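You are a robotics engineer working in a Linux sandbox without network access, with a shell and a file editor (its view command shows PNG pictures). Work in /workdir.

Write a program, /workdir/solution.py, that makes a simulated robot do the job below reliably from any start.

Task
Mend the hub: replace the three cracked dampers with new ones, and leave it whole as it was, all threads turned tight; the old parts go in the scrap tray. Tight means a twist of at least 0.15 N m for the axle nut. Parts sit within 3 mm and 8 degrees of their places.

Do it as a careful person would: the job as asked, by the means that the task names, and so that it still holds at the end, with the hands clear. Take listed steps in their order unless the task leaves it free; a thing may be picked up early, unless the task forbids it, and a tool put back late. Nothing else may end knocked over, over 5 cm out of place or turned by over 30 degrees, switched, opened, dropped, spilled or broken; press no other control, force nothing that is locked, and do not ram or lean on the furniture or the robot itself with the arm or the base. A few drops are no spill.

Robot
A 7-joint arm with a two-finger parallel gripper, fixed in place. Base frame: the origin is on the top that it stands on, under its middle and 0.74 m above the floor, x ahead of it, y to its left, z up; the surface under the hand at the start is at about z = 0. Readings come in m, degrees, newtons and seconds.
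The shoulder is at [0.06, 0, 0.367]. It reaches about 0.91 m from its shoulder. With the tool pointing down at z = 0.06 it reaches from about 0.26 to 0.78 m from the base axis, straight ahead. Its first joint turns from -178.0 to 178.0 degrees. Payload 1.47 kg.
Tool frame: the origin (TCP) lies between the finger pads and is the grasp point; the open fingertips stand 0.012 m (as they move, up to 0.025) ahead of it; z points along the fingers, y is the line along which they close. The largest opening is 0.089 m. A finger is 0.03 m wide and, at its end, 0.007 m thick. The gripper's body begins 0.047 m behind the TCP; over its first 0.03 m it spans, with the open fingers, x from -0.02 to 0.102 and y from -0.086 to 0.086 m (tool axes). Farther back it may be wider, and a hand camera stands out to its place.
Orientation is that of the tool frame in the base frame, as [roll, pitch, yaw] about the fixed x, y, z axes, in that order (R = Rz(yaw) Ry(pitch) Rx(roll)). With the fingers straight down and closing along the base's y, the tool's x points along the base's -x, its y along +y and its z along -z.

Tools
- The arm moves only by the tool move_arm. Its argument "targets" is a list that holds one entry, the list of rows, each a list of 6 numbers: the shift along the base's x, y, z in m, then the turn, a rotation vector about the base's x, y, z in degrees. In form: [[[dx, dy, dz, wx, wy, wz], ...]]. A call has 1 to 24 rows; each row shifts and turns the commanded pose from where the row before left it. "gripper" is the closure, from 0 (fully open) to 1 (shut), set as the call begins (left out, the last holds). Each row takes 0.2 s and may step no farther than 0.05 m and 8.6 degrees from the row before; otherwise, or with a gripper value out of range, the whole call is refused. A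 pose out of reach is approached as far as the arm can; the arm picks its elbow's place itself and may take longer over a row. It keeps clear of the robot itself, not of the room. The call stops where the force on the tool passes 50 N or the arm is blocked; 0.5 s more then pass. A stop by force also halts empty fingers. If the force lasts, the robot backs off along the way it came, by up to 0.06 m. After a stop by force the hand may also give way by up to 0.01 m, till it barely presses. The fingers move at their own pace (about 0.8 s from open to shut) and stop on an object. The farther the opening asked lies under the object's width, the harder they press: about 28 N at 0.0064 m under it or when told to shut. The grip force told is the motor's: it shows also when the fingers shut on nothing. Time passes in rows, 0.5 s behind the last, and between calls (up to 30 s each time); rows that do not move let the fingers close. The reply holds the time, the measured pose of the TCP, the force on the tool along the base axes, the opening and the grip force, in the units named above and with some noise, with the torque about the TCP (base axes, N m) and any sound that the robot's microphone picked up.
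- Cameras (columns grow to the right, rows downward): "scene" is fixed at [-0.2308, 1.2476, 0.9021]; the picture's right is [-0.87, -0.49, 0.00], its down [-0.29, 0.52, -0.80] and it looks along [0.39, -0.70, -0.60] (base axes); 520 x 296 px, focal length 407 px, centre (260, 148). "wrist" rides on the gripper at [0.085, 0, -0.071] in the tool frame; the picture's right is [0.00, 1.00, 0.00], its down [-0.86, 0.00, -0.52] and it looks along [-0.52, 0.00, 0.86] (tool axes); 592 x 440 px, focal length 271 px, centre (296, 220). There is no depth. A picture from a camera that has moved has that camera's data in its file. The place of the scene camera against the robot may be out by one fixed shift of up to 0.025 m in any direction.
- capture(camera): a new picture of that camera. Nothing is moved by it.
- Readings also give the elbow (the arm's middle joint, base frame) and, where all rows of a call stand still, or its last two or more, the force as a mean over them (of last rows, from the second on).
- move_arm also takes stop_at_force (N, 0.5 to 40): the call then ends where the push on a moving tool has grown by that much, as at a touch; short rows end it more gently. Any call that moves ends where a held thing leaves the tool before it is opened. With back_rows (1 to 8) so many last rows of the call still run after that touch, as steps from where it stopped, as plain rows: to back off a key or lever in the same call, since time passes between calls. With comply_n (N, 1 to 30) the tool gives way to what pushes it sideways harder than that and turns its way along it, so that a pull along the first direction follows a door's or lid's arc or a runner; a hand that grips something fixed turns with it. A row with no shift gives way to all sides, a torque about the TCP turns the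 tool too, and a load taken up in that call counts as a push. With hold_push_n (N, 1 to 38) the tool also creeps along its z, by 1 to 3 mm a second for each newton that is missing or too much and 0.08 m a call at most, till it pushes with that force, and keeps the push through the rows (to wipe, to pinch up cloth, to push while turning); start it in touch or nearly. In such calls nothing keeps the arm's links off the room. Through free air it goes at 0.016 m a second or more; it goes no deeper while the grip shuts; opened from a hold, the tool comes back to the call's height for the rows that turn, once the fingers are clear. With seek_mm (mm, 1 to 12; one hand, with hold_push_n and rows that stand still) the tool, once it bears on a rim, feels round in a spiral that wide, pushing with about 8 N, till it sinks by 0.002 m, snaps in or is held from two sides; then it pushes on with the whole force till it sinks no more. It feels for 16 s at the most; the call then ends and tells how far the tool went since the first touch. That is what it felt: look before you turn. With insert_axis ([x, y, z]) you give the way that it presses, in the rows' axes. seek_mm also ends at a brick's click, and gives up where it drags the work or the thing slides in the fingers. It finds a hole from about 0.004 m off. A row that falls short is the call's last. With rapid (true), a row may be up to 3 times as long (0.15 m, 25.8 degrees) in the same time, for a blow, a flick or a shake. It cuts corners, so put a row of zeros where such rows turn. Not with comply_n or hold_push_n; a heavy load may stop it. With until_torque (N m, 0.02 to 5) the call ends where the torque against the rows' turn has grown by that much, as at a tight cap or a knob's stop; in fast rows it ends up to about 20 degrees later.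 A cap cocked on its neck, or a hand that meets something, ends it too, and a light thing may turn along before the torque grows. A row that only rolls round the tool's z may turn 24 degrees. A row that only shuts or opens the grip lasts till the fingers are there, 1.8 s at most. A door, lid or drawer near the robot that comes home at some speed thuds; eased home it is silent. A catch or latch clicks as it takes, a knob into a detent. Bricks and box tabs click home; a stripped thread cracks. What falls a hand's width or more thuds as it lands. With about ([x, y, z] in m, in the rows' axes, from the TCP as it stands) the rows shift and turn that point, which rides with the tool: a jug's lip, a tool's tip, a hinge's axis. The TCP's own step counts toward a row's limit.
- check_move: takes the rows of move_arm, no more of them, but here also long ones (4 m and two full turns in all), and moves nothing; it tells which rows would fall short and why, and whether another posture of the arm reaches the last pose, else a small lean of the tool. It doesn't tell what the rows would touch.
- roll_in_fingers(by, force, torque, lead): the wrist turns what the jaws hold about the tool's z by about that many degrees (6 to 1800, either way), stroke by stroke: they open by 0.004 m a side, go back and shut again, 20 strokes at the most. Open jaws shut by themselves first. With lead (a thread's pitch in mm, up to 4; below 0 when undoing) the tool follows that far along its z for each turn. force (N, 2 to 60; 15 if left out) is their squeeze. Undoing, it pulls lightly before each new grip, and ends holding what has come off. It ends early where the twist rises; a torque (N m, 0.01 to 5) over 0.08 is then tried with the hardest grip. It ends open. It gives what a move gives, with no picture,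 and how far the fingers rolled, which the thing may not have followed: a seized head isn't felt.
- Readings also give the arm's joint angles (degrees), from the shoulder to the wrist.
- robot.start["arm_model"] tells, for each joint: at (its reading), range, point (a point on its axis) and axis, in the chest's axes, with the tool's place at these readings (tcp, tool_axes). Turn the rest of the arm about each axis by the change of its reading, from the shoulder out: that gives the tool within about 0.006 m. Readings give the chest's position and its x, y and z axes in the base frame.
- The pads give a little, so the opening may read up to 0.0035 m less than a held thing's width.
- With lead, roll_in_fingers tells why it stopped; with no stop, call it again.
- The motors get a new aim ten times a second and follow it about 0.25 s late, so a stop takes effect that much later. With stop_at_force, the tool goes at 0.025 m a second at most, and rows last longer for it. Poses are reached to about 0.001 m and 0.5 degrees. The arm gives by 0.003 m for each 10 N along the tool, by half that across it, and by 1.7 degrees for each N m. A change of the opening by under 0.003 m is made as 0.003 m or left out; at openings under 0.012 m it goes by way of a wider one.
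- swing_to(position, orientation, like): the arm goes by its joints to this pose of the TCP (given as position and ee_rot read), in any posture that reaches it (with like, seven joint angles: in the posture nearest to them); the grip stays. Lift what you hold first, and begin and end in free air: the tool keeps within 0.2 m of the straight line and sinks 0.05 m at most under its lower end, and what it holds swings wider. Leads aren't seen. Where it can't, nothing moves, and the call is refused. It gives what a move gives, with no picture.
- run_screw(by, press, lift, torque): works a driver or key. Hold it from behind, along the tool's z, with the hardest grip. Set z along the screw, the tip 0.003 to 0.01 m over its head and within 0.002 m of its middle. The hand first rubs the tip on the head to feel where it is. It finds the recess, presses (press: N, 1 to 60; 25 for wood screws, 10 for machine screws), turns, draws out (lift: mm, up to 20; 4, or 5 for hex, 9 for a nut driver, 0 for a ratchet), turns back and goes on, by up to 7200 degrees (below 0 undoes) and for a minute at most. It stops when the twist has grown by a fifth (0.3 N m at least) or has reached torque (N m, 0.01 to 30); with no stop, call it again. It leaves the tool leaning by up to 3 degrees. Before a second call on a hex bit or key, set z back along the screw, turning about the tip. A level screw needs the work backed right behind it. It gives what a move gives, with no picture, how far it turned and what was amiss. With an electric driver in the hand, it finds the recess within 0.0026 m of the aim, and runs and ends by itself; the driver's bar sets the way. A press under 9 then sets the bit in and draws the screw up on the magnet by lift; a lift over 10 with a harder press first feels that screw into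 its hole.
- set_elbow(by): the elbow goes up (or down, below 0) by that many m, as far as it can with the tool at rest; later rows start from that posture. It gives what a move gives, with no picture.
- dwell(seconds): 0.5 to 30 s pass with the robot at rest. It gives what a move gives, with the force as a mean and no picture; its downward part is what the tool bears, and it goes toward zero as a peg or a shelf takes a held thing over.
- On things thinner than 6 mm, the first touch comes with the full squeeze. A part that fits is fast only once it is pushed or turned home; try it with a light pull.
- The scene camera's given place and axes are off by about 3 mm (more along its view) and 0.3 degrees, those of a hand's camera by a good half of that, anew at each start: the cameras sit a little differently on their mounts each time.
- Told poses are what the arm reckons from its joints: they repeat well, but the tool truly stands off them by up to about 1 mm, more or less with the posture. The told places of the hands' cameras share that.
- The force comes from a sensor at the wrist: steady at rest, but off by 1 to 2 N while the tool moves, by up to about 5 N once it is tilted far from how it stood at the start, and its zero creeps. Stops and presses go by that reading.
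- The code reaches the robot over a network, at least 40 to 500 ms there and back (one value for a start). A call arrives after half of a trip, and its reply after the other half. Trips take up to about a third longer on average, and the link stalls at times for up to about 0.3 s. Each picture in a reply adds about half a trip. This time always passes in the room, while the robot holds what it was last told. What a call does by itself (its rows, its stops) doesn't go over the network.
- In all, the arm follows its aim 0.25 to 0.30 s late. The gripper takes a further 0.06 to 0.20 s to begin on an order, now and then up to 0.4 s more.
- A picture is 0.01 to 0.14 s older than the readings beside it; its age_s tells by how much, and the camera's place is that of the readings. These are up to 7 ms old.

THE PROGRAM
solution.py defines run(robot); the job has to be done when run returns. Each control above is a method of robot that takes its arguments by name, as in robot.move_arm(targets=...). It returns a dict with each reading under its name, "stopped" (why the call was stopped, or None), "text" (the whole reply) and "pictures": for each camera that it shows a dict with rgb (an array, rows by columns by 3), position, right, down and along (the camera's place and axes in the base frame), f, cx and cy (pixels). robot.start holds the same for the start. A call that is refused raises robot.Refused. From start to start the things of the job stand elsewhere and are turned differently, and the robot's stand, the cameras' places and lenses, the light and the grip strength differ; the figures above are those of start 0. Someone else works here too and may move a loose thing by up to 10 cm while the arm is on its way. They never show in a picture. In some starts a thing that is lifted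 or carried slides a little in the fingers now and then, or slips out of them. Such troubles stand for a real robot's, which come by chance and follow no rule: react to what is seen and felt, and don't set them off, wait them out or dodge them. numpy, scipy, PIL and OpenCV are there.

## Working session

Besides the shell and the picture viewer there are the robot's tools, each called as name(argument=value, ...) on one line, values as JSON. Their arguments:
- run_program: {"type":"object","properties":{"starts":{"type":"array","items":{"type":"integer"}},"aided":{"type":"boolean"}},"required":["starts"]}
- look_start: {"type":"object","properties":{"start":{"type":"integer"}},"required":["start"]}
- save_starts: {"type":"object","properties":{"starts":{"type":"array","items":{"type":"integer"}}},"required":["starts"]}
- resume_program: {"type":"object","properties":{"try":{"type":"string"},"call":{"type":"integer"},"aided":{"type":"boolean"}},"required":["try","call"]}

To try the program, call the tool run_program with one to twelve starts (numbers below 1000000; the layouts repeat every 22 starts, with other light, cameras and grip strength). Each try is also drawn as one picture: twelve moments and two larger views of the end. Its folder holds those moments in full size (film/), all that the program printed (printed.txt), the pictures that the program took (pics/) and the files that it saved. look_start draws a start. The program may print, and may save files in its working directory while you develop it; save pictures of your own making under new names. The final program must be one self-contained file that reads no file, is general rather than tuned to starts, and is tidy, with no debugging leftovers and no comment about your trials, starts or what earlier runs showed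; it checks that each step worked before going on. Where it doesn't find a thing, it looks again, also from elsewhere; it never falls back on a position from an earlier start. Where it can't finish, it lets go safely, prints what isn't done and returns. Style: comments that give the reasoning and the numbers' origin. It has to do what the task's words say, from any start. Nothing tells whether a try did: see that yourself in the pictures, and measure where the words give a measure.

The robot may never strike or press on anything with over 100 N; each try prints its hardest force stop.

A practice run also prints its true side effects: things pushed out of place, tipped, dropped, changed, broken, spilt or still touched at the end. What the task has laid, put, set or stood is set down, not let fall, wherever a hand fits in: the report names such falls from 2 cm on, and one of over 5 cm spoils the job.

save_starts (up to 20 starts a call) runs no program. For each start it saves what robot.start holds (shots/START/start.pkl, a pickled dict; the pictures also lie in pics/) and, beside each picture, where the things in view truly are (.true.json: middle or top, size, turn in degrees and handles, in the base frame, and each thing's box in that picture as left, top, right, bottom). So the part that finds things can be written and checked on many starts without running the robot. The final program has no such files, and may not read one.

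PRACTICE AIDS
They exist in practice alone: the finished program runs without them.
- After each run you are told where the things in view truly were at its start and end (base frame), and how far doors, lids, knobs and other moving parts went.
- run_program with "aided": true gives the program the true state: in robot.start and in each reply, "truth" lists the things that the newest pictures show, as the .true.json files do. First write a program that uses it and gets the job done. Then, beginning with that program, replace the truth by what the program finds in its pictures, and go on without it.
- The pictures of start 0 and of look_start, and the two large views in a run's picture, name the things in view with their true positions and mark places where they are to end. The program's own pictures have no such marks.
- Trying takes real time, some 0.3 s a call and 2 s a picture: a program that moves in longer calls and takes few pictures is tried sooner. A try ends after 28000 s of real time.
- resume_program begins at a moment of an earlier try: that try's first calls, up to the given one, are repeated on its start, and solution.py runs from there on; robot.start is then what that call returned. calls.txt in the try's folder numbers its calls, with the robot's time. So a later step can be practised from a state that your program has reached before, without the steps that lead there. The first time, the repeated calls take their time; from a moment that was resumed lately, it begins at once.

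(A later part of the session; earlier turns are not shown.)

View /workdir/tmp/a.png

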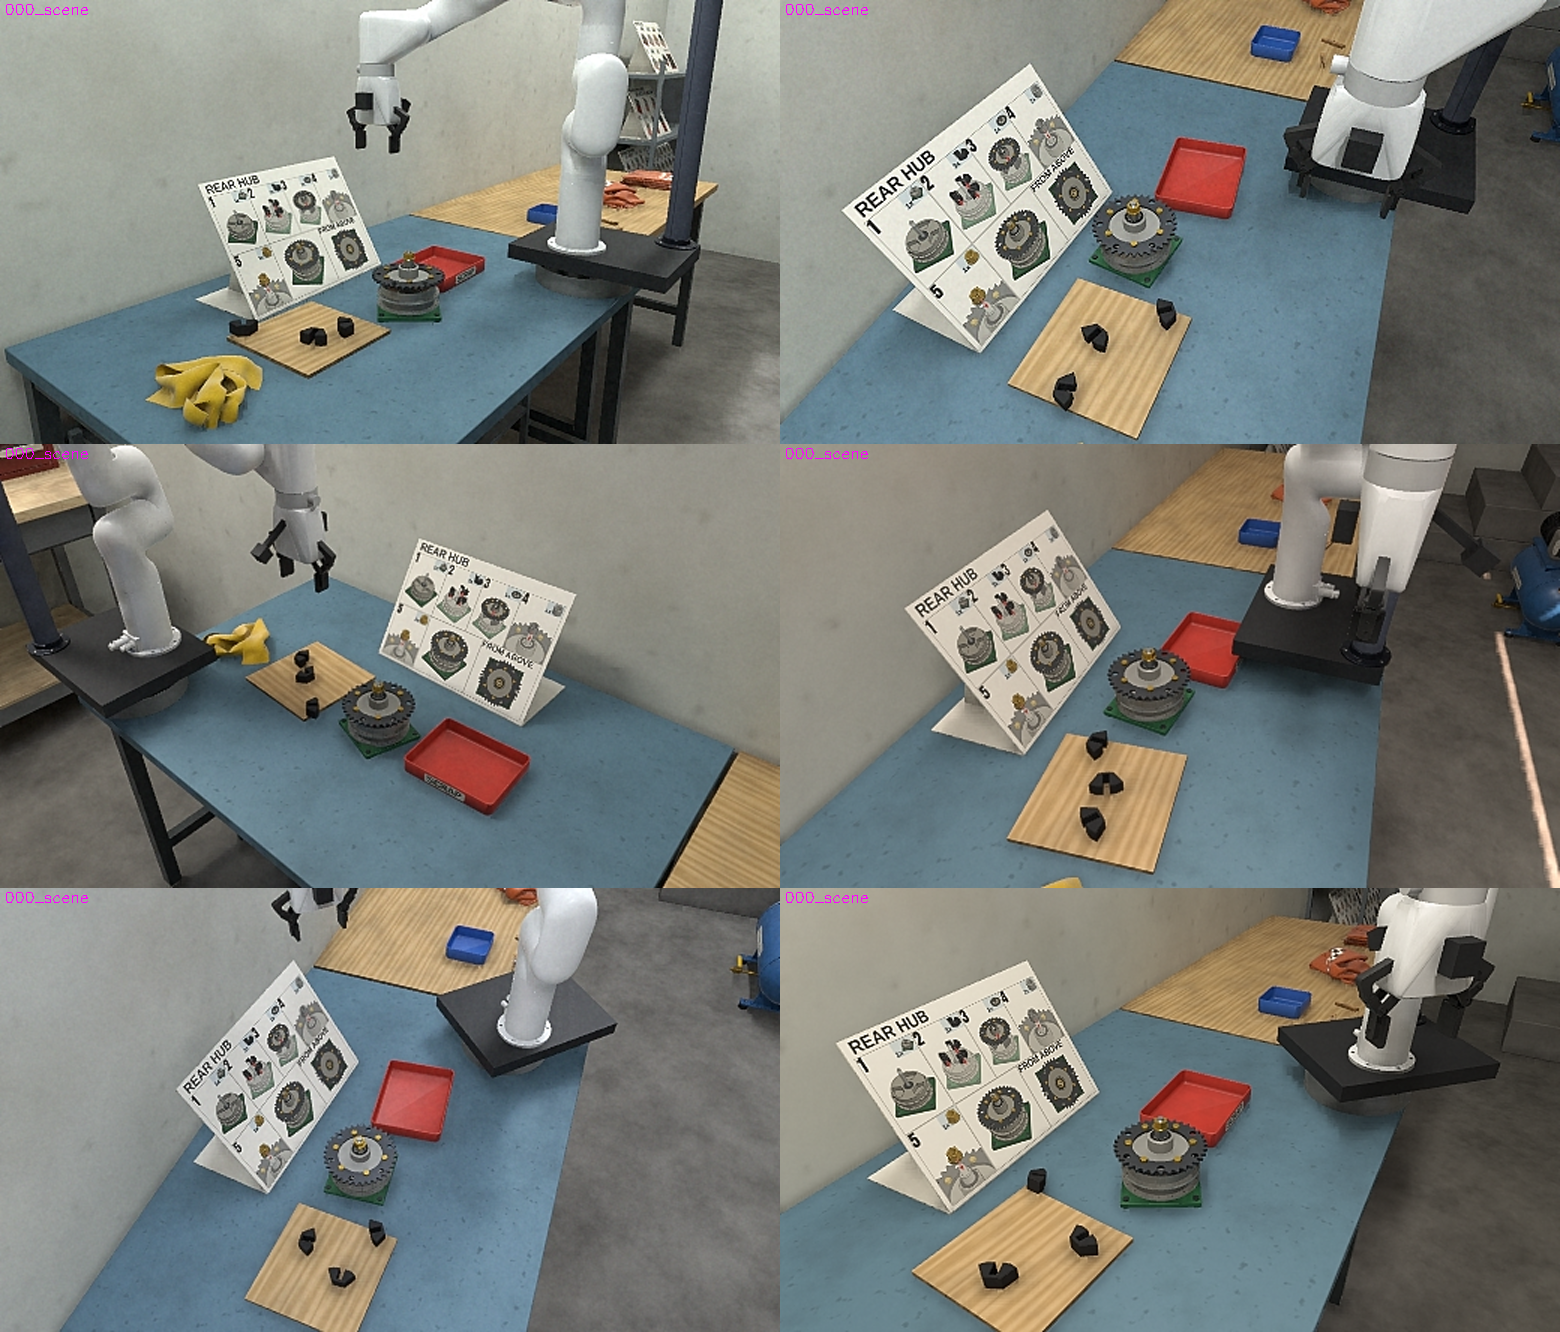

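```bash
cd /workdir && wc -l src/*.py dev.py && cat devcfg.py && cat src/40_room.py src/50_arm.py
```

```text
  223 src/10_vision.py
   51 src/20_fit.py
  361 src/30_things.py
  142 src/40_room.py
  157 src/50_arm.py
  322 src/60_worker.py
  354 src/70_job.py
  125 dev.py
 1735 total
STOP_AFTER=4


# ---------------------------------------------------------------------------------------------
# The room, as far as the arm has to keep clear of it.

SHOULDER = np.array([0.06, 0.0, 0.0])
# The robot's own plate, which overhangs the bench, and its column.
STAND_BLOCKS = [block((-0.17, -0.135, 0), (0.14, 0.215, 0.076)), block((-0.02, -0.08, 0), (0.14, 0.08, 0.42), 0.08)]
HUB_BLOCKS = [post(0.08, 0, 0.008), post(0.066, 0, 0.05), post(0.058, 0, 0.06), post(0.006, 0, AXLE_TOP)]
BOARD_BLOCKS = [block((-0.112, -0.112, 0), (0.112, 0.112, BOARD_TOP))]
# The tray's walls are taken 0.01 thick, to allow for how well its place is known.
TRAY_BLOCKS = ([block((-0.1, -0.08, 0), (0.1, 0.08, TRAY_FLOOR))]
               + [block((x - 0.005, -0.083, 0), (x + 0.005, 0.083, TRAY_RIM)) for x in (-0.098, 0.098)]
               + [block((-0.103, y - 0.005, 0), (0.103, y + 0.005, TRAY_RIM)) for y in (-0.078, 0.078)])
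LEAFLET_BLOCKS = [block((-0.22, -0.008, 0), (0.22, 0.04, 0.315), R=turn([1, 0, 0], -30)),
                  block((-0.22, 0.12, 0), (0.22, 0.21, 0.265))]
CLOTH_TOP = 0.055


def azimuth(point):
    return heading_of(point - SHOULDER)


def span(points, point):
    """The level distance."""
    return np.linalg.norm((np.asarray(points) - point)[..., :2], axis=-1)


class Thing:
    """Something that takes up room. While it is not `known`, its pose only says where to look first."""

    def __init__(self, blocks, pose, known=True):
        self.blocks, self.pose, self.known = blocks, pose, known

    def gaps(self, points):
        """The distance from each point to it, below 0 inside."""
        local, gaps = self.pose.inverse() @ points, np.inf
        for frame, half, rounding in self.blocks:
            x, y, z = (np.abs((local - frame.p) @ frame.R) - half + [rounding, rounding, 0]).T
            across = np.hypot(np.maximum(x, 0), np.maximum(y, 0)) + np.minimum(np.maximum(x, y), 0) - rounding
            gaps = np.minimum(gaps, np.hypot(np.maximum(across, 0), np.maximum(z, 0)) + np.minimum(np.maximum(across, z), 0))
        return gaps


class Part(Thing):
    """A thing that is handled. `fitted` tells that it sits in the hub or on its axle."""

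    def __init__(self, kind, pose, fitted=False):
        super().__init__(kind.blocks, pose, known=fitted)
        self.kind, self.fitted = kind, fitted

    @property
    def middle(self):
        return self.pose @ self.kind.middle


class Room:
    """The things found so far, and maps of the bench in square cells."""

    CELL, CORNER = 0.005, -0.95

    def __init__(self):
        self.stand = Thing(STAND_BLOCKS, Pose())
        self.things, self.out_of_bounds = [self.stand], [self.stand]
        ticks = np.arange(self.CORNER, 1.0, self.CELL)
        self.cells = np.dstack([*np.meshgrid(ticks, ticks), np.zeros((len(ticks),) * 2)])
        self.bare = np.zeros(self.cells.shape[:2], bool)
        self.to_cloth = self.to_edge = np.ones(self.bare.shape)

    def add(self, thing):
        self.things.append(thing)
        return thing

    def lookup(self, grid, points):
        index = np.clip(np.round((points[..., :2] - self.CORNER) / self.CELL).astype(int), 0, len(grid) - 1)
        return grid[index[..., 1], index[..., 0]]

    def depth_in(self, mask):
        """How far each cell lies inside the mask."""
        return cv2.distanceTransform(mask.astype(np.uint8), cv2.DIST_L2, 5) * self.CELL

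    def map_bench(self, views):
        """A cell is bare if any view shows blue there, and under the yellow cloth if all that see it agree."""
        def count(masks, height):
            return sum(v.sample(m.astype(np.float32), v.project(self.cells + height * UP)) > 0.5 for v, m in zip(views, masks))

        blue = (count([colour_mask(v, 'blue') for v in views], 0) > 0) | self.bare
        blue = cv2.morphologyEx(blue.astype(np.uint8), cv2.MORPH_CLOSE, np.ones((3, 3)))
        _, labels, stats, _ = cv2.connectedComponentsWithStats(blue)
        if len(stats) > 1:
            hull = cv2.convexHull(cv2.findNonZero((labels == 1 + stats[1:, 4].argmax()).astype(np.uint8)))
            self.to_edge = self.depth_in(cv2.fillConvexPoly(np.zeros_like(blue), hull, 1))
            self.bare = (blue > 0) & (self.to_edge > 0)
        yellow, seen = count([colour_mask(v, 'gold') for v in views], 0.015), count([v.usable for v in views], 0.015)
        # Patches under 0.03 m across are the nut and the bolts.
        cloth = cv2.morphologyEx(((yellow > 0) & (yellow >= seen)).astype(np.uint8), cv2.MORPH_OPEN, np.ones((6, 6)))
        self.to_cloth = self.depth_in(cloth == 0)

    def gaps(self, points, without=None):
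        """The distance from each point to the nearest thing on the bench."""
        return np.min([thing.gaps(points) for thing in self.things if thing.known and thing is not without], axis=0)

    def solid(self, points):
        """Which of the points are in the bench or in a thing that is big enough to bear a part."""
        big = [t for t in self.things if t.known and (not isinstance(t, Part) or t.kind is SPROCKET)]
        return np.min([points[:, 2]] + [thing.gaps(points) for thing in big], axis=0) < 1e-6

    def clearance(self, spheres, without=None, floor=0.0, cloth=True):
        """The least gap between these spheres (x, y, z, radius) and anything else."""
        points = spheres[:, :3]
        gaps = np.minimum(self.gaps(points, without), points[:, 2] - floor)
        if cloth:
            gaps = np.minimum(gaps, np.maximum(self.lookup(self.to_cloth, points), points[:, 2] - CLOTH_TOP))
        return (gaps - spheres[:, 3]).min()

    def floor(self, place):
        """The height of what a part at this place would lie on."""
        heights = np.arange(0, 0.1, 0.0005)
        return heights[self.solid(np.array([(place[0], place[1], z) for z in heights]))].max()

    def sighted(self, eye, place, height):
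        """Where a part seen toward `place` has its middle, `height` over what bears it; None off the bench."""
        ray = (place - eye) / (eye[2] - place[2])
        points = eye + ray * np.append(np.arange(0, eye[2], 0.002), eye[2])[:, None]
        hit = points[self.solid(points).argmax()]
        if self.lookup(self.to_edge, hit) > 0 and all(thing.gaps(hit[None])[0] > 0.015 for thing in self.out_of_bounds):
            return hit - ray * height
        return None

    def free_places(self, radius, near, shunned):
        """Bare places in easy reach for a part of this radius, each with a cost, best first.

        Best is close to `near`, with room for the hand, and well off the `shunned` points and the bench's edge.
        """
        places = self.cells[::3, ::3].reshape(-1, 3)
        places = places[(np.abs(span(places, SHOULDER) - 0.48) < 0.17) & self.lookup(self.bare, places)]
        gaps = [self.gaps(places + z * UP) for z in (0.003, 0.025)] + [self.lookup(self.depth_in(self.bare), places)]
        room = np.min(gaps, axis=0) - radius
        costs = (span(places, near) + 4 * np.maximum(0.045 - room, 0)
                 + 3 * np.maximum(0.11 - self.lookup(self.to_edge, places), 0)
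                 + sum(np.maximum(0.13 + radius - span(places, point), 0) for point in shunned))
        return [(costs[i], places[i]) for i in np.argsort(costs) if room[i] > 0.012]


# ---------------------------------------------------------------------------------------------
# The arm.

FULL_OPENING = 0.089


class Mishap(Exception):
    """A step went wrong; another try may mend it."""


def pointing_down(heading, pitch=0.0):
    """The tool's axes with the camera on this side; `pitch` swings the fingers toward that side."""
    return turn(UP, heading) @ turn([0, 1, 0], -pitch) @ np.diag([1.0, -1.0, -1.0])


def backed_off(tool, distance):
    return tool.shifted(-distance * tool.R[:, 2])


def placed(pose, spheres):
    return np.c_[pose @ spheres[:, :3], spheres[:, 3]]


@functools.lru_cache
def hand_spheres(opening):
    """The hand in the tool's frame: points on the fingers, then the palm, the body and the camera."""
    rows = []
    for i, corners in enumerate(finger_boxes(opening)):
        ticks = [np.linspace(a, b, 2 + int(abs(b - a) / (0.012 if i < 2 else 0.025))) for a, b in zip(*corners)]
        rows += [(x, y, z, 0) for x in ticks[0] for y in ticks[1] for z in ticks[2]]
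    rows += [(0, y, -0.067, 0.02) for y in (-0.02, 0.02)] + [(0, 0, z, 0.048) for z in (-0.12, -0.15, -0.19, -0.24)]
    rows += [(0.083, y, -0.072, 0.026) for y in (-0.025, 0, 0.025)] + [(0.065, 0, -0.11, 0.035)]
    return np.array(rows)


class Chain:
    """The arm's joints, from the robot's own model of them."""

    def __init__(self, start):
        model, chest = start['arm_model'], np.array(start['chest position'])
        self.zero, self.points = np.array(model['at']), model['point'] + chest
        self.axes = model['axis'] / np.linalg.norm(model['axis'], axis=1)[:, None]
        self.tool = Pose(model['tcp'] + chest, Rotation.from_matrix(np.transpose(model['tool_axes'])).as_matrix())
        # Plans leave each joint 10 degrees, and keep the elbow bent: at 40 degrees it has 0.015 m to give.
        self.limits = (np.array(model['range']) + [10, -10]).T
        self.limits[0, 3] = 40

    def forward(self, angles):
        """The tool's pose, and a point on and the direction of each joint's axis."""
        R, shift, points, axes = np.eye(3), np.zeros(3), [], []
        for point, axis, angle in zip(self.points, self.axes, np.radians(angles - self.zero)):
            points.append(R @ point + shift)
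            axes.append(R @ axis)
            R = R @ cv2.Rodrigues(axis * angle)[0]
            shift = points[-1] - R @ point
        return Pose(shift, R) @ self.tool, np.array(points), np.array(axes)

    def solve(self, pose, seed=None):
        """Joint angles for a tool pose, or None. Without a seed: the plain posture, elbow up."""
        if seed is None:
            toward = azimuth(backed_off(pose, 0.2).p)
            seed = [toward, 20, 0, 110, 0, 50, wrap(toward - pose.yaw)]
        angles = np.clip(seed, *self.limits)
        for _ in range(30):
            tool, points, axes = self.forward(angles)
            # A radian counts as 0.3 m.
            error = np.r_[pose.p - tool.p, 0.3 * cv2.Rodrigues(pose.R @ tool.R.T)[0].ravel()]
            if np.linalg.norm(error) < 3e-4:
                return angles
            slopes = np.vstack([np.cross(axes, tool.p - points).T, 0.3 * axes.T])
            for _ in range(2):
                step = np.degrees(slopes.T @ np.linalg.solve(slopes @ slopes.T + 1e-4 * np.eye(6), error))
                slopes[:, np.where(step > 0, angles >= self.limits[1], angles <= self.limits[0])] = 0
            angles = np.clip(angles + step / max(1, np.abs(step).max() / 25), *self.limits)
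        return None

    def spheres(self, angles, hand):
        """The hand and the forearm, from the wrist to the elbow, at these angles."""
        tool, points, _ = self.forward(angles)
        return np.vstack([placed(tool, hand), np.c_[np.linspace(points[5], points[3], 6), np.full(6, 0.06)]])


class Arm:
    """The robot's calls. `pose` is the measured pose; `aim` the commanded one, from which the rows count."""

    def __init__(self, robot):
        self.robot, self.chain = robot, Chain(robot.start)
        self.width = 0.0  # of what the jaws hold
        self.note(robot.start, None)

    def note(self, reply, aim):
        self.reply, self.opening, self.joints = reply, reply['grip_width'], np.array(reply['joint angles'])
        self.pose = Pose(reply['position'], Rotation.from_euler('xyz', reply['ee_rot'], degrees=True).as_matrix())
        # The robot drops an aim that it cannot get to, and takes up the measured pose.
        self.aim = aim if aim and np.linalg.norm(aim.p - self.pose.p) < 0.006 else self.pose
        if self.opening < self.width - 0.006:
            self.width = 0.0
            raise Mishap('the part slipped')

    def step(self, shift=(0, 0, 0), rotation=(0, 0, 0), pace=0.04, turn_pace=8.0, **options):
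        """Move by a shift and a turn, so far a row at the most. Tells whether the move was stopped."""
        count = max(1, int(np.ceil(max(np.linalg.norm(shift) / pace, np.linalg.norm(rotation) / turn_pace) - 1e-6)))
        row = np.r_[shift, rotation] / count
        for done in range(0, count, 24):
            rows = min(count - done, 24)
            reply = self.robot.move_arm(targets=[[row.tolist()] * rows], **options)
            if reply['stopped'] and 'stop_at_force' in options:
                # After a touch the aim lies on the rows' line, as far along as the tool got.
                rows = (reply['position'] - self.aim.p) @ row[:3] / max(row[:3] @ row[:3], 1e-9)
            elif reply['stopped']:
                rows = None
            self.note(reply, rows and self.aim.nudged(rows * np.r_[row[:3], np.radians(row[3:])]))
            if reply['stopped']:
                return True
        return False

    def toward(self, goal, pace=0.04, **options):
        return self.step(goal.p - self.aim.p, rotation_vector(goal.R @ self.aim.R.T), pace, **options)

    def glide(self, goal, pace=0.04, **options):
        """Go straight to a pose that is expected to be free."""
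        if self.toward(goal, pace, **options) or np.linalg.norm(goal.p - self.pose.p) > 0.006:
            raise Mishap('the hand was held up on its way')

    def swing(self, goal, angles):
        """Go to a pose by the joints. Tells whether the robot found a way."""
        orientation = Rotation.from_matrix(goal.R).as_euler('xyz', degrees=True)
        try:
            reply = self.robot.swing_to(position=goal.p.tolist(), orientation=orientation.tolist(), like=angles.tolist())
        except self.robot.Refused:
            return False
        self.note(reply, goal)
        if reply['stopped']:
            raise Mishap('the arm was held up on its way')
        return True

    def open(self, opening):
        self.width = 0.0
        self.step(gripper=max(0.0, 1 - opening / FULL_OPENING))

    def shut(self):
        """Shut the jaws; gives the width of what they hold, 0 if nothing (the thinnest part is 0.013)."""
        self.step(gripper=1.0)
        self.width = self.opening if self.opening > 0.008 else 0.0
        return self.width

    def load(self):
        """The upward force on the tool, as a mean at rest."""
        self.note(self.robot.dwell(seconds=0.5), self.aim)
        return self.reply['mean force'][2]

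    def picture(self):
        # A picture is up to 0.14 s older than the pose that is told with it: let the arm come to rest.
        time.sleep(0.3)
        return self.robot.capture(camera='wrist')['pictures']['wrist']
```

```bash
cd /workdir && cat src/60_worker.py
```

```text
# ---------------------------------------------------------------------------------------------
# Taking parts up and setting them down.

PLAY = 0.016  # the jaws come and go this much wider than the part
HOVER = 0.06  # from this far back the camera sees a part clear of the fingers
SIGHT = np.array([-0.33, 0, 0.944])  # the line of sight, in the tool's frame, that is best clear of them
FLAT = [0.003, 0.003, 0, 0, 0, 5]  # the slack of a part that lies on something level
LOOSE = [0.004, 0.004, 0.004, 8, 8, 8]  # and of one that may lean
BERTH = 0.018  # what a swing leaves between the hand and anything else
TOUCH = 4.0  # N; twice what the force reads wrong by in motion


def seating_grasps(kind):
    """Poses of the tool, in the part's frame, with which the part can be put in its place."""
    above = [kind.holds[0][0][0], 0, kind.tips + fingertip(kind.width)]
    return [Pose(above, pointing_down(heading)) for heading in kind.headings]


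def other_grasps(kind, pose):
    """Any grasp that leans by under 60 degrees: the tool's pose, the width, and the share of the hold that the pads cover."""
    for middle, axis, width, sides in kind.holds:
        middle, axis = pose @ middle, pose.R @ axis
        patch = np.array([(a, b) for a in np.linspace(-1, 1, 9) for b in (-1, 0, 1)]) @ np.array(sides) @ pose.R.T
        if abs(axis[2]) > 0.65:
            continue
        for y in (axis, -axis):
            for pitch in range(-50, 51, 10):
                z = turn(y, pitch) @ (y * y[2] - UP) / np.sqrt(1 - y[2] ** 2)
                R = np.c_[np.cross(y, z), y, z]
                for aside in np.arange(-0.012, 0.013, 0.006):
                    for depth in np.arange(0.010, -0.006, -0.003):
                        x, _, ahead = (patch @ R + [aside, 0, -depth]).T
                        share = np.mean((np.abs(x) < 0.014) & (ahead < -0.001))
                        if share > 0.3 and z[2] < -0.5:
                            yield Pose(middle - R @ [aside, 0, fingertip(width) - depth], R), width, share


def releases(kind, grip, width):
    """Ways to set down a part that is held so, best first: a cost, and the tool's pose over a place at the origin.

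    A part that is let go within 30 degrees of a rest drops onto it (the spacer tips back up to 54, a damper up to 41).
    """
    found = []
    for pitch in range(-30, 61, 10):
        R = pointing_down(0, pitch)
        fall, regrips = kind.nearest_rest(R @ grip.R)
        lean = angle_between(fall[2], UP)
        if lean < 6:
            R, lean = fall @ R, 0
        tool = kind.laid(R @ grip.R, np.zeros(3), 0) @ grip.inverse()
        hand = placed(tool, hand_spheres(round(width, 3)))
        drop = max(0, 0.0015 - (hand[:, 2] - hand[:, 3]).min())
        if lean <= 30 and drop < 0.01:
            found.append((10 * regrips + lean / 10 + abs(pitch) / 30 + 500 * drop, tool.shifted(drop * UP)))
    return sorted(found, key=lambda f: f[0])


class Worker:
    """Moves about the room, looks for parts, takes them up and sets them down."""

    def __init__(self, robot):
        self.arm, self.room = Arm(robot), Room()
        self.mount = None  # the camera's true seat, once it is measured
        self.held = self.grip = None  # the part in the jaws, and its pose in the tool's frame
        self.chosen, self.failed = None, []
        # Swings stay above this height: over the leaflet till that is found, then over all that is loose.
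        self.lowest = 0.36

    def is_free(self, tool, openings, without=None, margin=0.001, cloth=True):
        """Whether the arm reaches this pose without touching anything."""
        hand = np.vstack([hand_spheres(round(opening, 3)) for opening in openings])
        if self.room.clearance(placed(tool, hand), without, cloth=cloth) < margin:
            return False
        angles = self.arm.chain.solve(tool)
        return angles is not None and self.room.clearance(self.arm.chain.spheres(angles, hand), without, cloth=cloth) >= margin

    def choose(self, options, without=None, cloth=True):
        """Of (cost, tool pose, width), the cheapest that is free, with its way in. What has failed twice is left out."""
        def failures(tool):
            return sum(np.linalg.norm(tool.p - other.p) < 0.01 and np.abs(tool.R - other.R).max() < 0.2 for other in self.failed)

        def has_room(tool):
            """A held part, raised off its floor, keeps 0.006 from its neighbours."""
            return not self.held or self.room.gaps(tool @ self.grip @ self.held.kind.shape.corners + 0.008 * UP).min() > 0.006

        for _, tool, width in sorted(options, key=lambda option: option[0]):
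            if failures(tool) < 2 and has_room(tool) and all(
                    self.is_free(backed_off(tool, back), (width, width + PLAY), without, cloth=cloth)
                    for back in (0, HOVER, HOVER / 3)):
                self.chosen = tool
                return tool, width
        return None

    def lifted(self, pose, height, hand, seed=None):
        """The pose lifted to this height and till the hand is clear, drawn in if need be, with its joint angles."""
        pose = pose.shifted(max(height - pose.p[2], 0) * UP)
        while self.room.clearance(placed(pose, hand), floor=self.lowest) < BERTH + 0.003:
            pose = pose.shifted(0.005 * UP)
        for inward in (0, 0.03, 0.08, 0.15):
            higher = pose.shifted(-inward * level(azimuth(pose.p)))
            angles = self.arm.chain.solve(higher, seed)
            if angles is not None:
                return higher, angles
        raise Mishap('a place is out of reach')

    def travel(self, goal):
        """Go up, swing across and come down; as low as is clear, so that a part that slips has least far to fall."""
        hand = hand_spheres(round(self.arm.opening, 3))
        if self.held:
            ticks = [np.linspace(a, b, 2 + int((b - a) / 0.025)) for a, b in zip(self.held.kind.low, self.held.kind.high)]
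            hand = np.vstack([hand, placed(self.grip, np.stack(np.meshgrid(*ticks, [0.0]), -1).reshape(-1, 4))])
        for height in np.arange(0.09, 0.56, 0.02):
            start, first = self.lifted(self.arm.aim, height, hand, self.arm.joints)
            end, last = self.lifted(goal, height, hand)
            # Each step of the check moves the hand by about 0.02 m.
            count = 2 + int(np.abs((last - first) / [1.5, 1.5, 2, 2, 4, 4, 10]).max())
            if all(self.room.clearance(self.arm.chain.spheres(angles, hand), floor=self.lowest) > BERTH
                   for angles in np.linspace(first, last, count)):
                if np.linalg.norm(start.p - self.arm.aim.p) > 0.001:
                    self.arm.glide(start)
                if self.arm.swing(end, last):
                    break
        else:
            raise Mishap('there is no clear way')
        if np.linalg.norm(goal.p - end.p) > 0.001:
            self.arm.glide(goal, 0.03)

    def look(self):
        """A view with the hand blanked out. What it holds is measured first, as it may have slid."""
        view = View(self.arm.picture(), self.mount or Pose())
        blank_out_hand(view, self.arm.opening, 3 if self.mount else 8)
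        if self.held:
            self.measure_grip(view)
            blank_out(view, view.tool @ self.grip @ self.held.kind.shape.corners, 3)
        return view

    def measure_grip(self, view):
        """Between flat pads a part can only slide along the tool's x and z and turn about its y."""
        shape, pose, axes = self.held.kind.held_shape, view.tool @ self.grip, view.tool.R
        steady = fit(shape, pose, [view], [0.001, 0.0005, 0.0003, 0.3, 1, 2], (4, 3, 2, 1.5), axes)[0]
        middle = pose @ self.held.kind.middle
        turned = [Pose(middle, turn(axes[:, 1], a) @ pose.R) @ Pose(-self.held.kind.middle) for a in range(-30, 31, 10)]
        slid, rating = best_fit(shape, turned, [view], 0.012, [0.003, 0.0005, 0.003, 0.3, 6, 2], axes)
        has_slid = rating > max(self.held.kind.sure, 1.15 * rate(shape, steady, [view]))
        self.grip = view.tool.inverse() @ (slid if has_slid else steady)

    def look_at(self, point, distance, side=0):
        """Look at a point from above, with the camera to one side; the hand leans where it would not reach."""
        toward = azimuth(point)
        for more in (0, 0.06, 0.12, 0.2):
            for lean in (0, 15, 30, 45, 60):
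                R = turn(level(toward + 90), -lean) @ pointing_down(toward + side)
                tool = Pose(point - R @ (CAMERA.p + (distance + more) * SIGHT), R)
                if self.is_free(tool, [FULL_OPENING], margin=0.025):
                    self.travel(tool)
                    return self.look()
        return None

    def overview(self, toward):
        """Look over the bench from high up and close to the robot, which keeps the hand off the walls."""
        self.travel(Pose(SHOULDER + 0.37 * level(toward) + 0.5 * UP, pointing_down(toward, 35)))
        return self.look()

    def sightings(self, kind, views):
        """Places on the bench where a part of this kind may be, each with how doubtful it is (0 to 1)."""
        for view in views:
            if kind is SPROCKET:
                seen = [(pose.p, 1) for z in (0, 0.03, 0.06) for pose in find_bolt_circle(view, z)[:1]]
            else:
                seen = [(self.room.sighted(view.camera.p, place, kind.middle[2]), share)
                        for place, share in blobs(view, kind.colour, kind.middle[2], kind.areas)]
            yield from ((place, 1 - share) for place, share in seen if place is not None)

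    def find(self, part, views=()):
        """Look for a part: in these views, round where it was last, then over the whole bench."""
        guess = part.middle * [1, 1, 0]
        passed = [thing.middle for thing in self.room.things if isinstance(thing, Part) and thing.known]

        def searches():
            yield views, 0.5
            for side in (0, 90):
                yield [view for view in [self.look_at(guess, 0.33, side)] if view], 0.5
            yield [self.overview(azimuth(guess) + side) for side in (0, -35, 35)], 1.0

        for found, most_doubt in searches():
            seen = sorted(self.sightings(part.kind, found), key=lambda s: span(s[0], guess) + 0.5 * s[1])
            for place in [place for place, doubt in seen if doubt <= most_doubt][:12]:
                if all(span(place, other) > 0.02 for other in passed):
                    passed.append(place)
                    if self.examine(part, place):
                        return
        raise Mishap(f'the {part.kind.name} is not to be found')

    def examine(self, part, place):
        """Look at a place from two sides, which gives height and lean too. Tells whether the part is there."""
        kind = part.kind
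        views = [view for view in (self.look_at(place, 0.2, side) for side in (-60, 60)) if view]
        if not views:
            return False
        pose, _ = best_fit(kind.shape, kind.restings(place, self.room.floor(place)), views, 0.02, LOOSE)
        # Top and bottom look much alike unless the height is held. It is likeliest that a part
        # lies flat and right way up, so the other ways have to fit better by some hundredths.
        options = []
        for face in (pose, kind.turned_over(pose)):
            for start, slack, odds in ((self.settled(kind, face), FLAT, 1), (face, LOOSE, 0.9)):
                option = fit(kind.shape, start, views, slack)[0]
                options.append((rate(kind.shape, option, views) * (odds - 0.05 * (option.tilt > 120)), option))
        rating, pose = max(options, key=lambda option: option[0])
        if rating > kind.sure:
            part.pose, part.known, part.fitted = pose, True, False
        return part.known

    def settled(self, kind, pose):
        """Where a part comes to rest from this pose."""
        middle = pose @ kind.middle
        pose = kind.laid(kind.nearest_rest(pose.R)[0] @ pose.R, middle, self.room.floor(middle))
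        return kind.turned_over(pose) if kind.two_sided and pose.tilt > 120 else pose

    def confirm(self, part):
        """Look whether a loose part is still where it is thought to be, and correct its place."""
        pose, rating = best_fit(part.kind.shape, [part.pose], [self.look()], 0.008, FLAT)
        if rating < part.kind.sure:
            part.known, self.chosen = False, None
            raise Mishap(f'the {part.kind.name} is not where it was')
        part.pose = pose

    def choose_grasp(self, part, side):
        """A grasp that can seat the part if there is one, else the one that brings it nearest to upright."""
        kind = part.kind

        def twist(tool):
            return abs(wrap(tool.yaw - azimuth(tool.p) - side)) / 180

        def others():
            for tool, width, share in other_grasps(kind, part.pose):
                hand = placed(tool, hand_spheres(width))
                if (hand[:, 2] - hand[:, 3]).min() > 0.001:
                    for cost, _ in releases(kind, tool.inverse() @ part.pose, width)[:1]:
                        yield cost + angle_between(tool.R[:, 2], -UP) / 30 + 2 * (1 - share) + twist(tool), tool, width

        seating = [(twist(tool), tool, kind.width) for tool in (part.pose @ grasp for grasp in seating_grasps(kind))]
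        # The cloth is soft and its outline is rough: at a pinch the fingers may brush it.
        for cloth in (True, False):
            choice = self.choose(seating, part, cloth) or (kind is not SPROCKET and self.choose(others(), part, cloth))
            if choice:
                return part.pose.inverse() @ choice[0], choice[1]
        raise Mishap(f'the fingers cannot get at the {kind.name}')

    def pinch(self, part, side=0):
        """Shut the jaws on a part, by choice with the camera this far round from pointing outward."""
        grasp, width = self.choose_grasp(part, side)
        self.travel(backed_off(part.pose @ grasp, HOVER))
        self.arm.open(width + PLAY)
        if not part.fitted:
            self.confirm(part)
        tool = part.pose @ grasp
        # The hand is in line with the part before the fingers get to it.
        if not self.arm.toward(backed_off(tool, 0.035), 0.005, stop_at_force=TOUCH):
            self.arm.toward(tool, 0.004, stop_at_force=TOUCH)
        # The pads give by up to 0.0035; the nut is 0.006 wider over its flange.
        if np.linalg.norm(tool.p - self.arm.pose.p) > 0.003 or not -0.004 < self.arm.shut() - width < 0.007:
            part.known = False
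            raise Mishap(f'the jaws missed the {part.kind.name}')

    def lift(self, part, height):
        """Lift the part in the jaws slowly, till its bottom is at this height."""
        grip = self.arm.pose.inverse() @ part.pose
        self.held, self.grip = part, grip.shifted([0, -(grip @ part.kind.middle)[1], 0])
        part.known = part.fitted = False
        self.chosen = None
        self.arm.glide(self.arm.aim.shifted((height - part.kind.bottom(part.pose)) * UP), 0.012)
        self.look()

    def held_bottom(self):
        return self.held.kind.bottom(self.arm.pose @ self.grip)

    def let_go(self):
        """Open the jaws and draw back; gives the part, at the pose that it was let go in."""
        part, self.held = self.held, None
        part.pose = self.arm.pose @ self.grip
        self.arm.open(self.arm.opening + PLAY)
        self.arm.glide(backed_off(self.arm.aim, HOVER), 0.015)
        return part

    def set_down(self, places, check=None):
        """Set the held part down at the best of (cost, place). `check` gets the view from over that place."""
        kind, width = self.held.kind, self.arm.width
        options = [(cost + 10 * dearness + abs(side) / 300, Pose.upright(place, azimuth(place) + side) @ tool, width)
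                   for cost, tool in releases(kind, self.grip, width)[:4]
                   for dearness, place in places[:60] for side in range(-150, 151, 15)]
        choice = self.choose(options)
        if not choice:
            raise Mishap(f'there is no room for the {kind.name}')
        tool = choice[0]
        self.travel(tool.shifted(HOVER * UP))
        view = self.look()
        if check:
            check(view)
        floor = self.room.floor(tool @ self.grip @ kind.middle)
        if not self.arm.toward(tool.shifted(0.012 * UP), 0.005, stop_at_force=TOUCH):
            self.arm.toward(tool.shifted(-0.012 * UP), 0.002, stop_at_force=TOUCH)
        if self.held_bottom() > floor + 0.012:
            self.failed.append(tool)
            raise Mishap(f'something is in the way of the {kind.name}')
        self.chosen = None
        part = self.let_go()
        part.pose, part.known = self.settled(kind, part.pose), True
        self.confirm(part)

    def recover(self):
        """After a mishap: keep hold of a part that is still in the jaws, else open them and draw back."""
        if self.chosen:
            self.failed.append(self.chosen)
        self.chosen, self.arm.width = None, 0.0
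        if self.held and not self.arm.shut():
            self.held.pose, self.held = self.arm.pose @ self.grip, None
        if not self.held:
            self.arm.open(self.arm.opening + PLAY)
            if self.arm.pose.p[2] < 0.2:
                self.arm.toward(backed_off(self.arm.aim, 0.03), 0.015)
```

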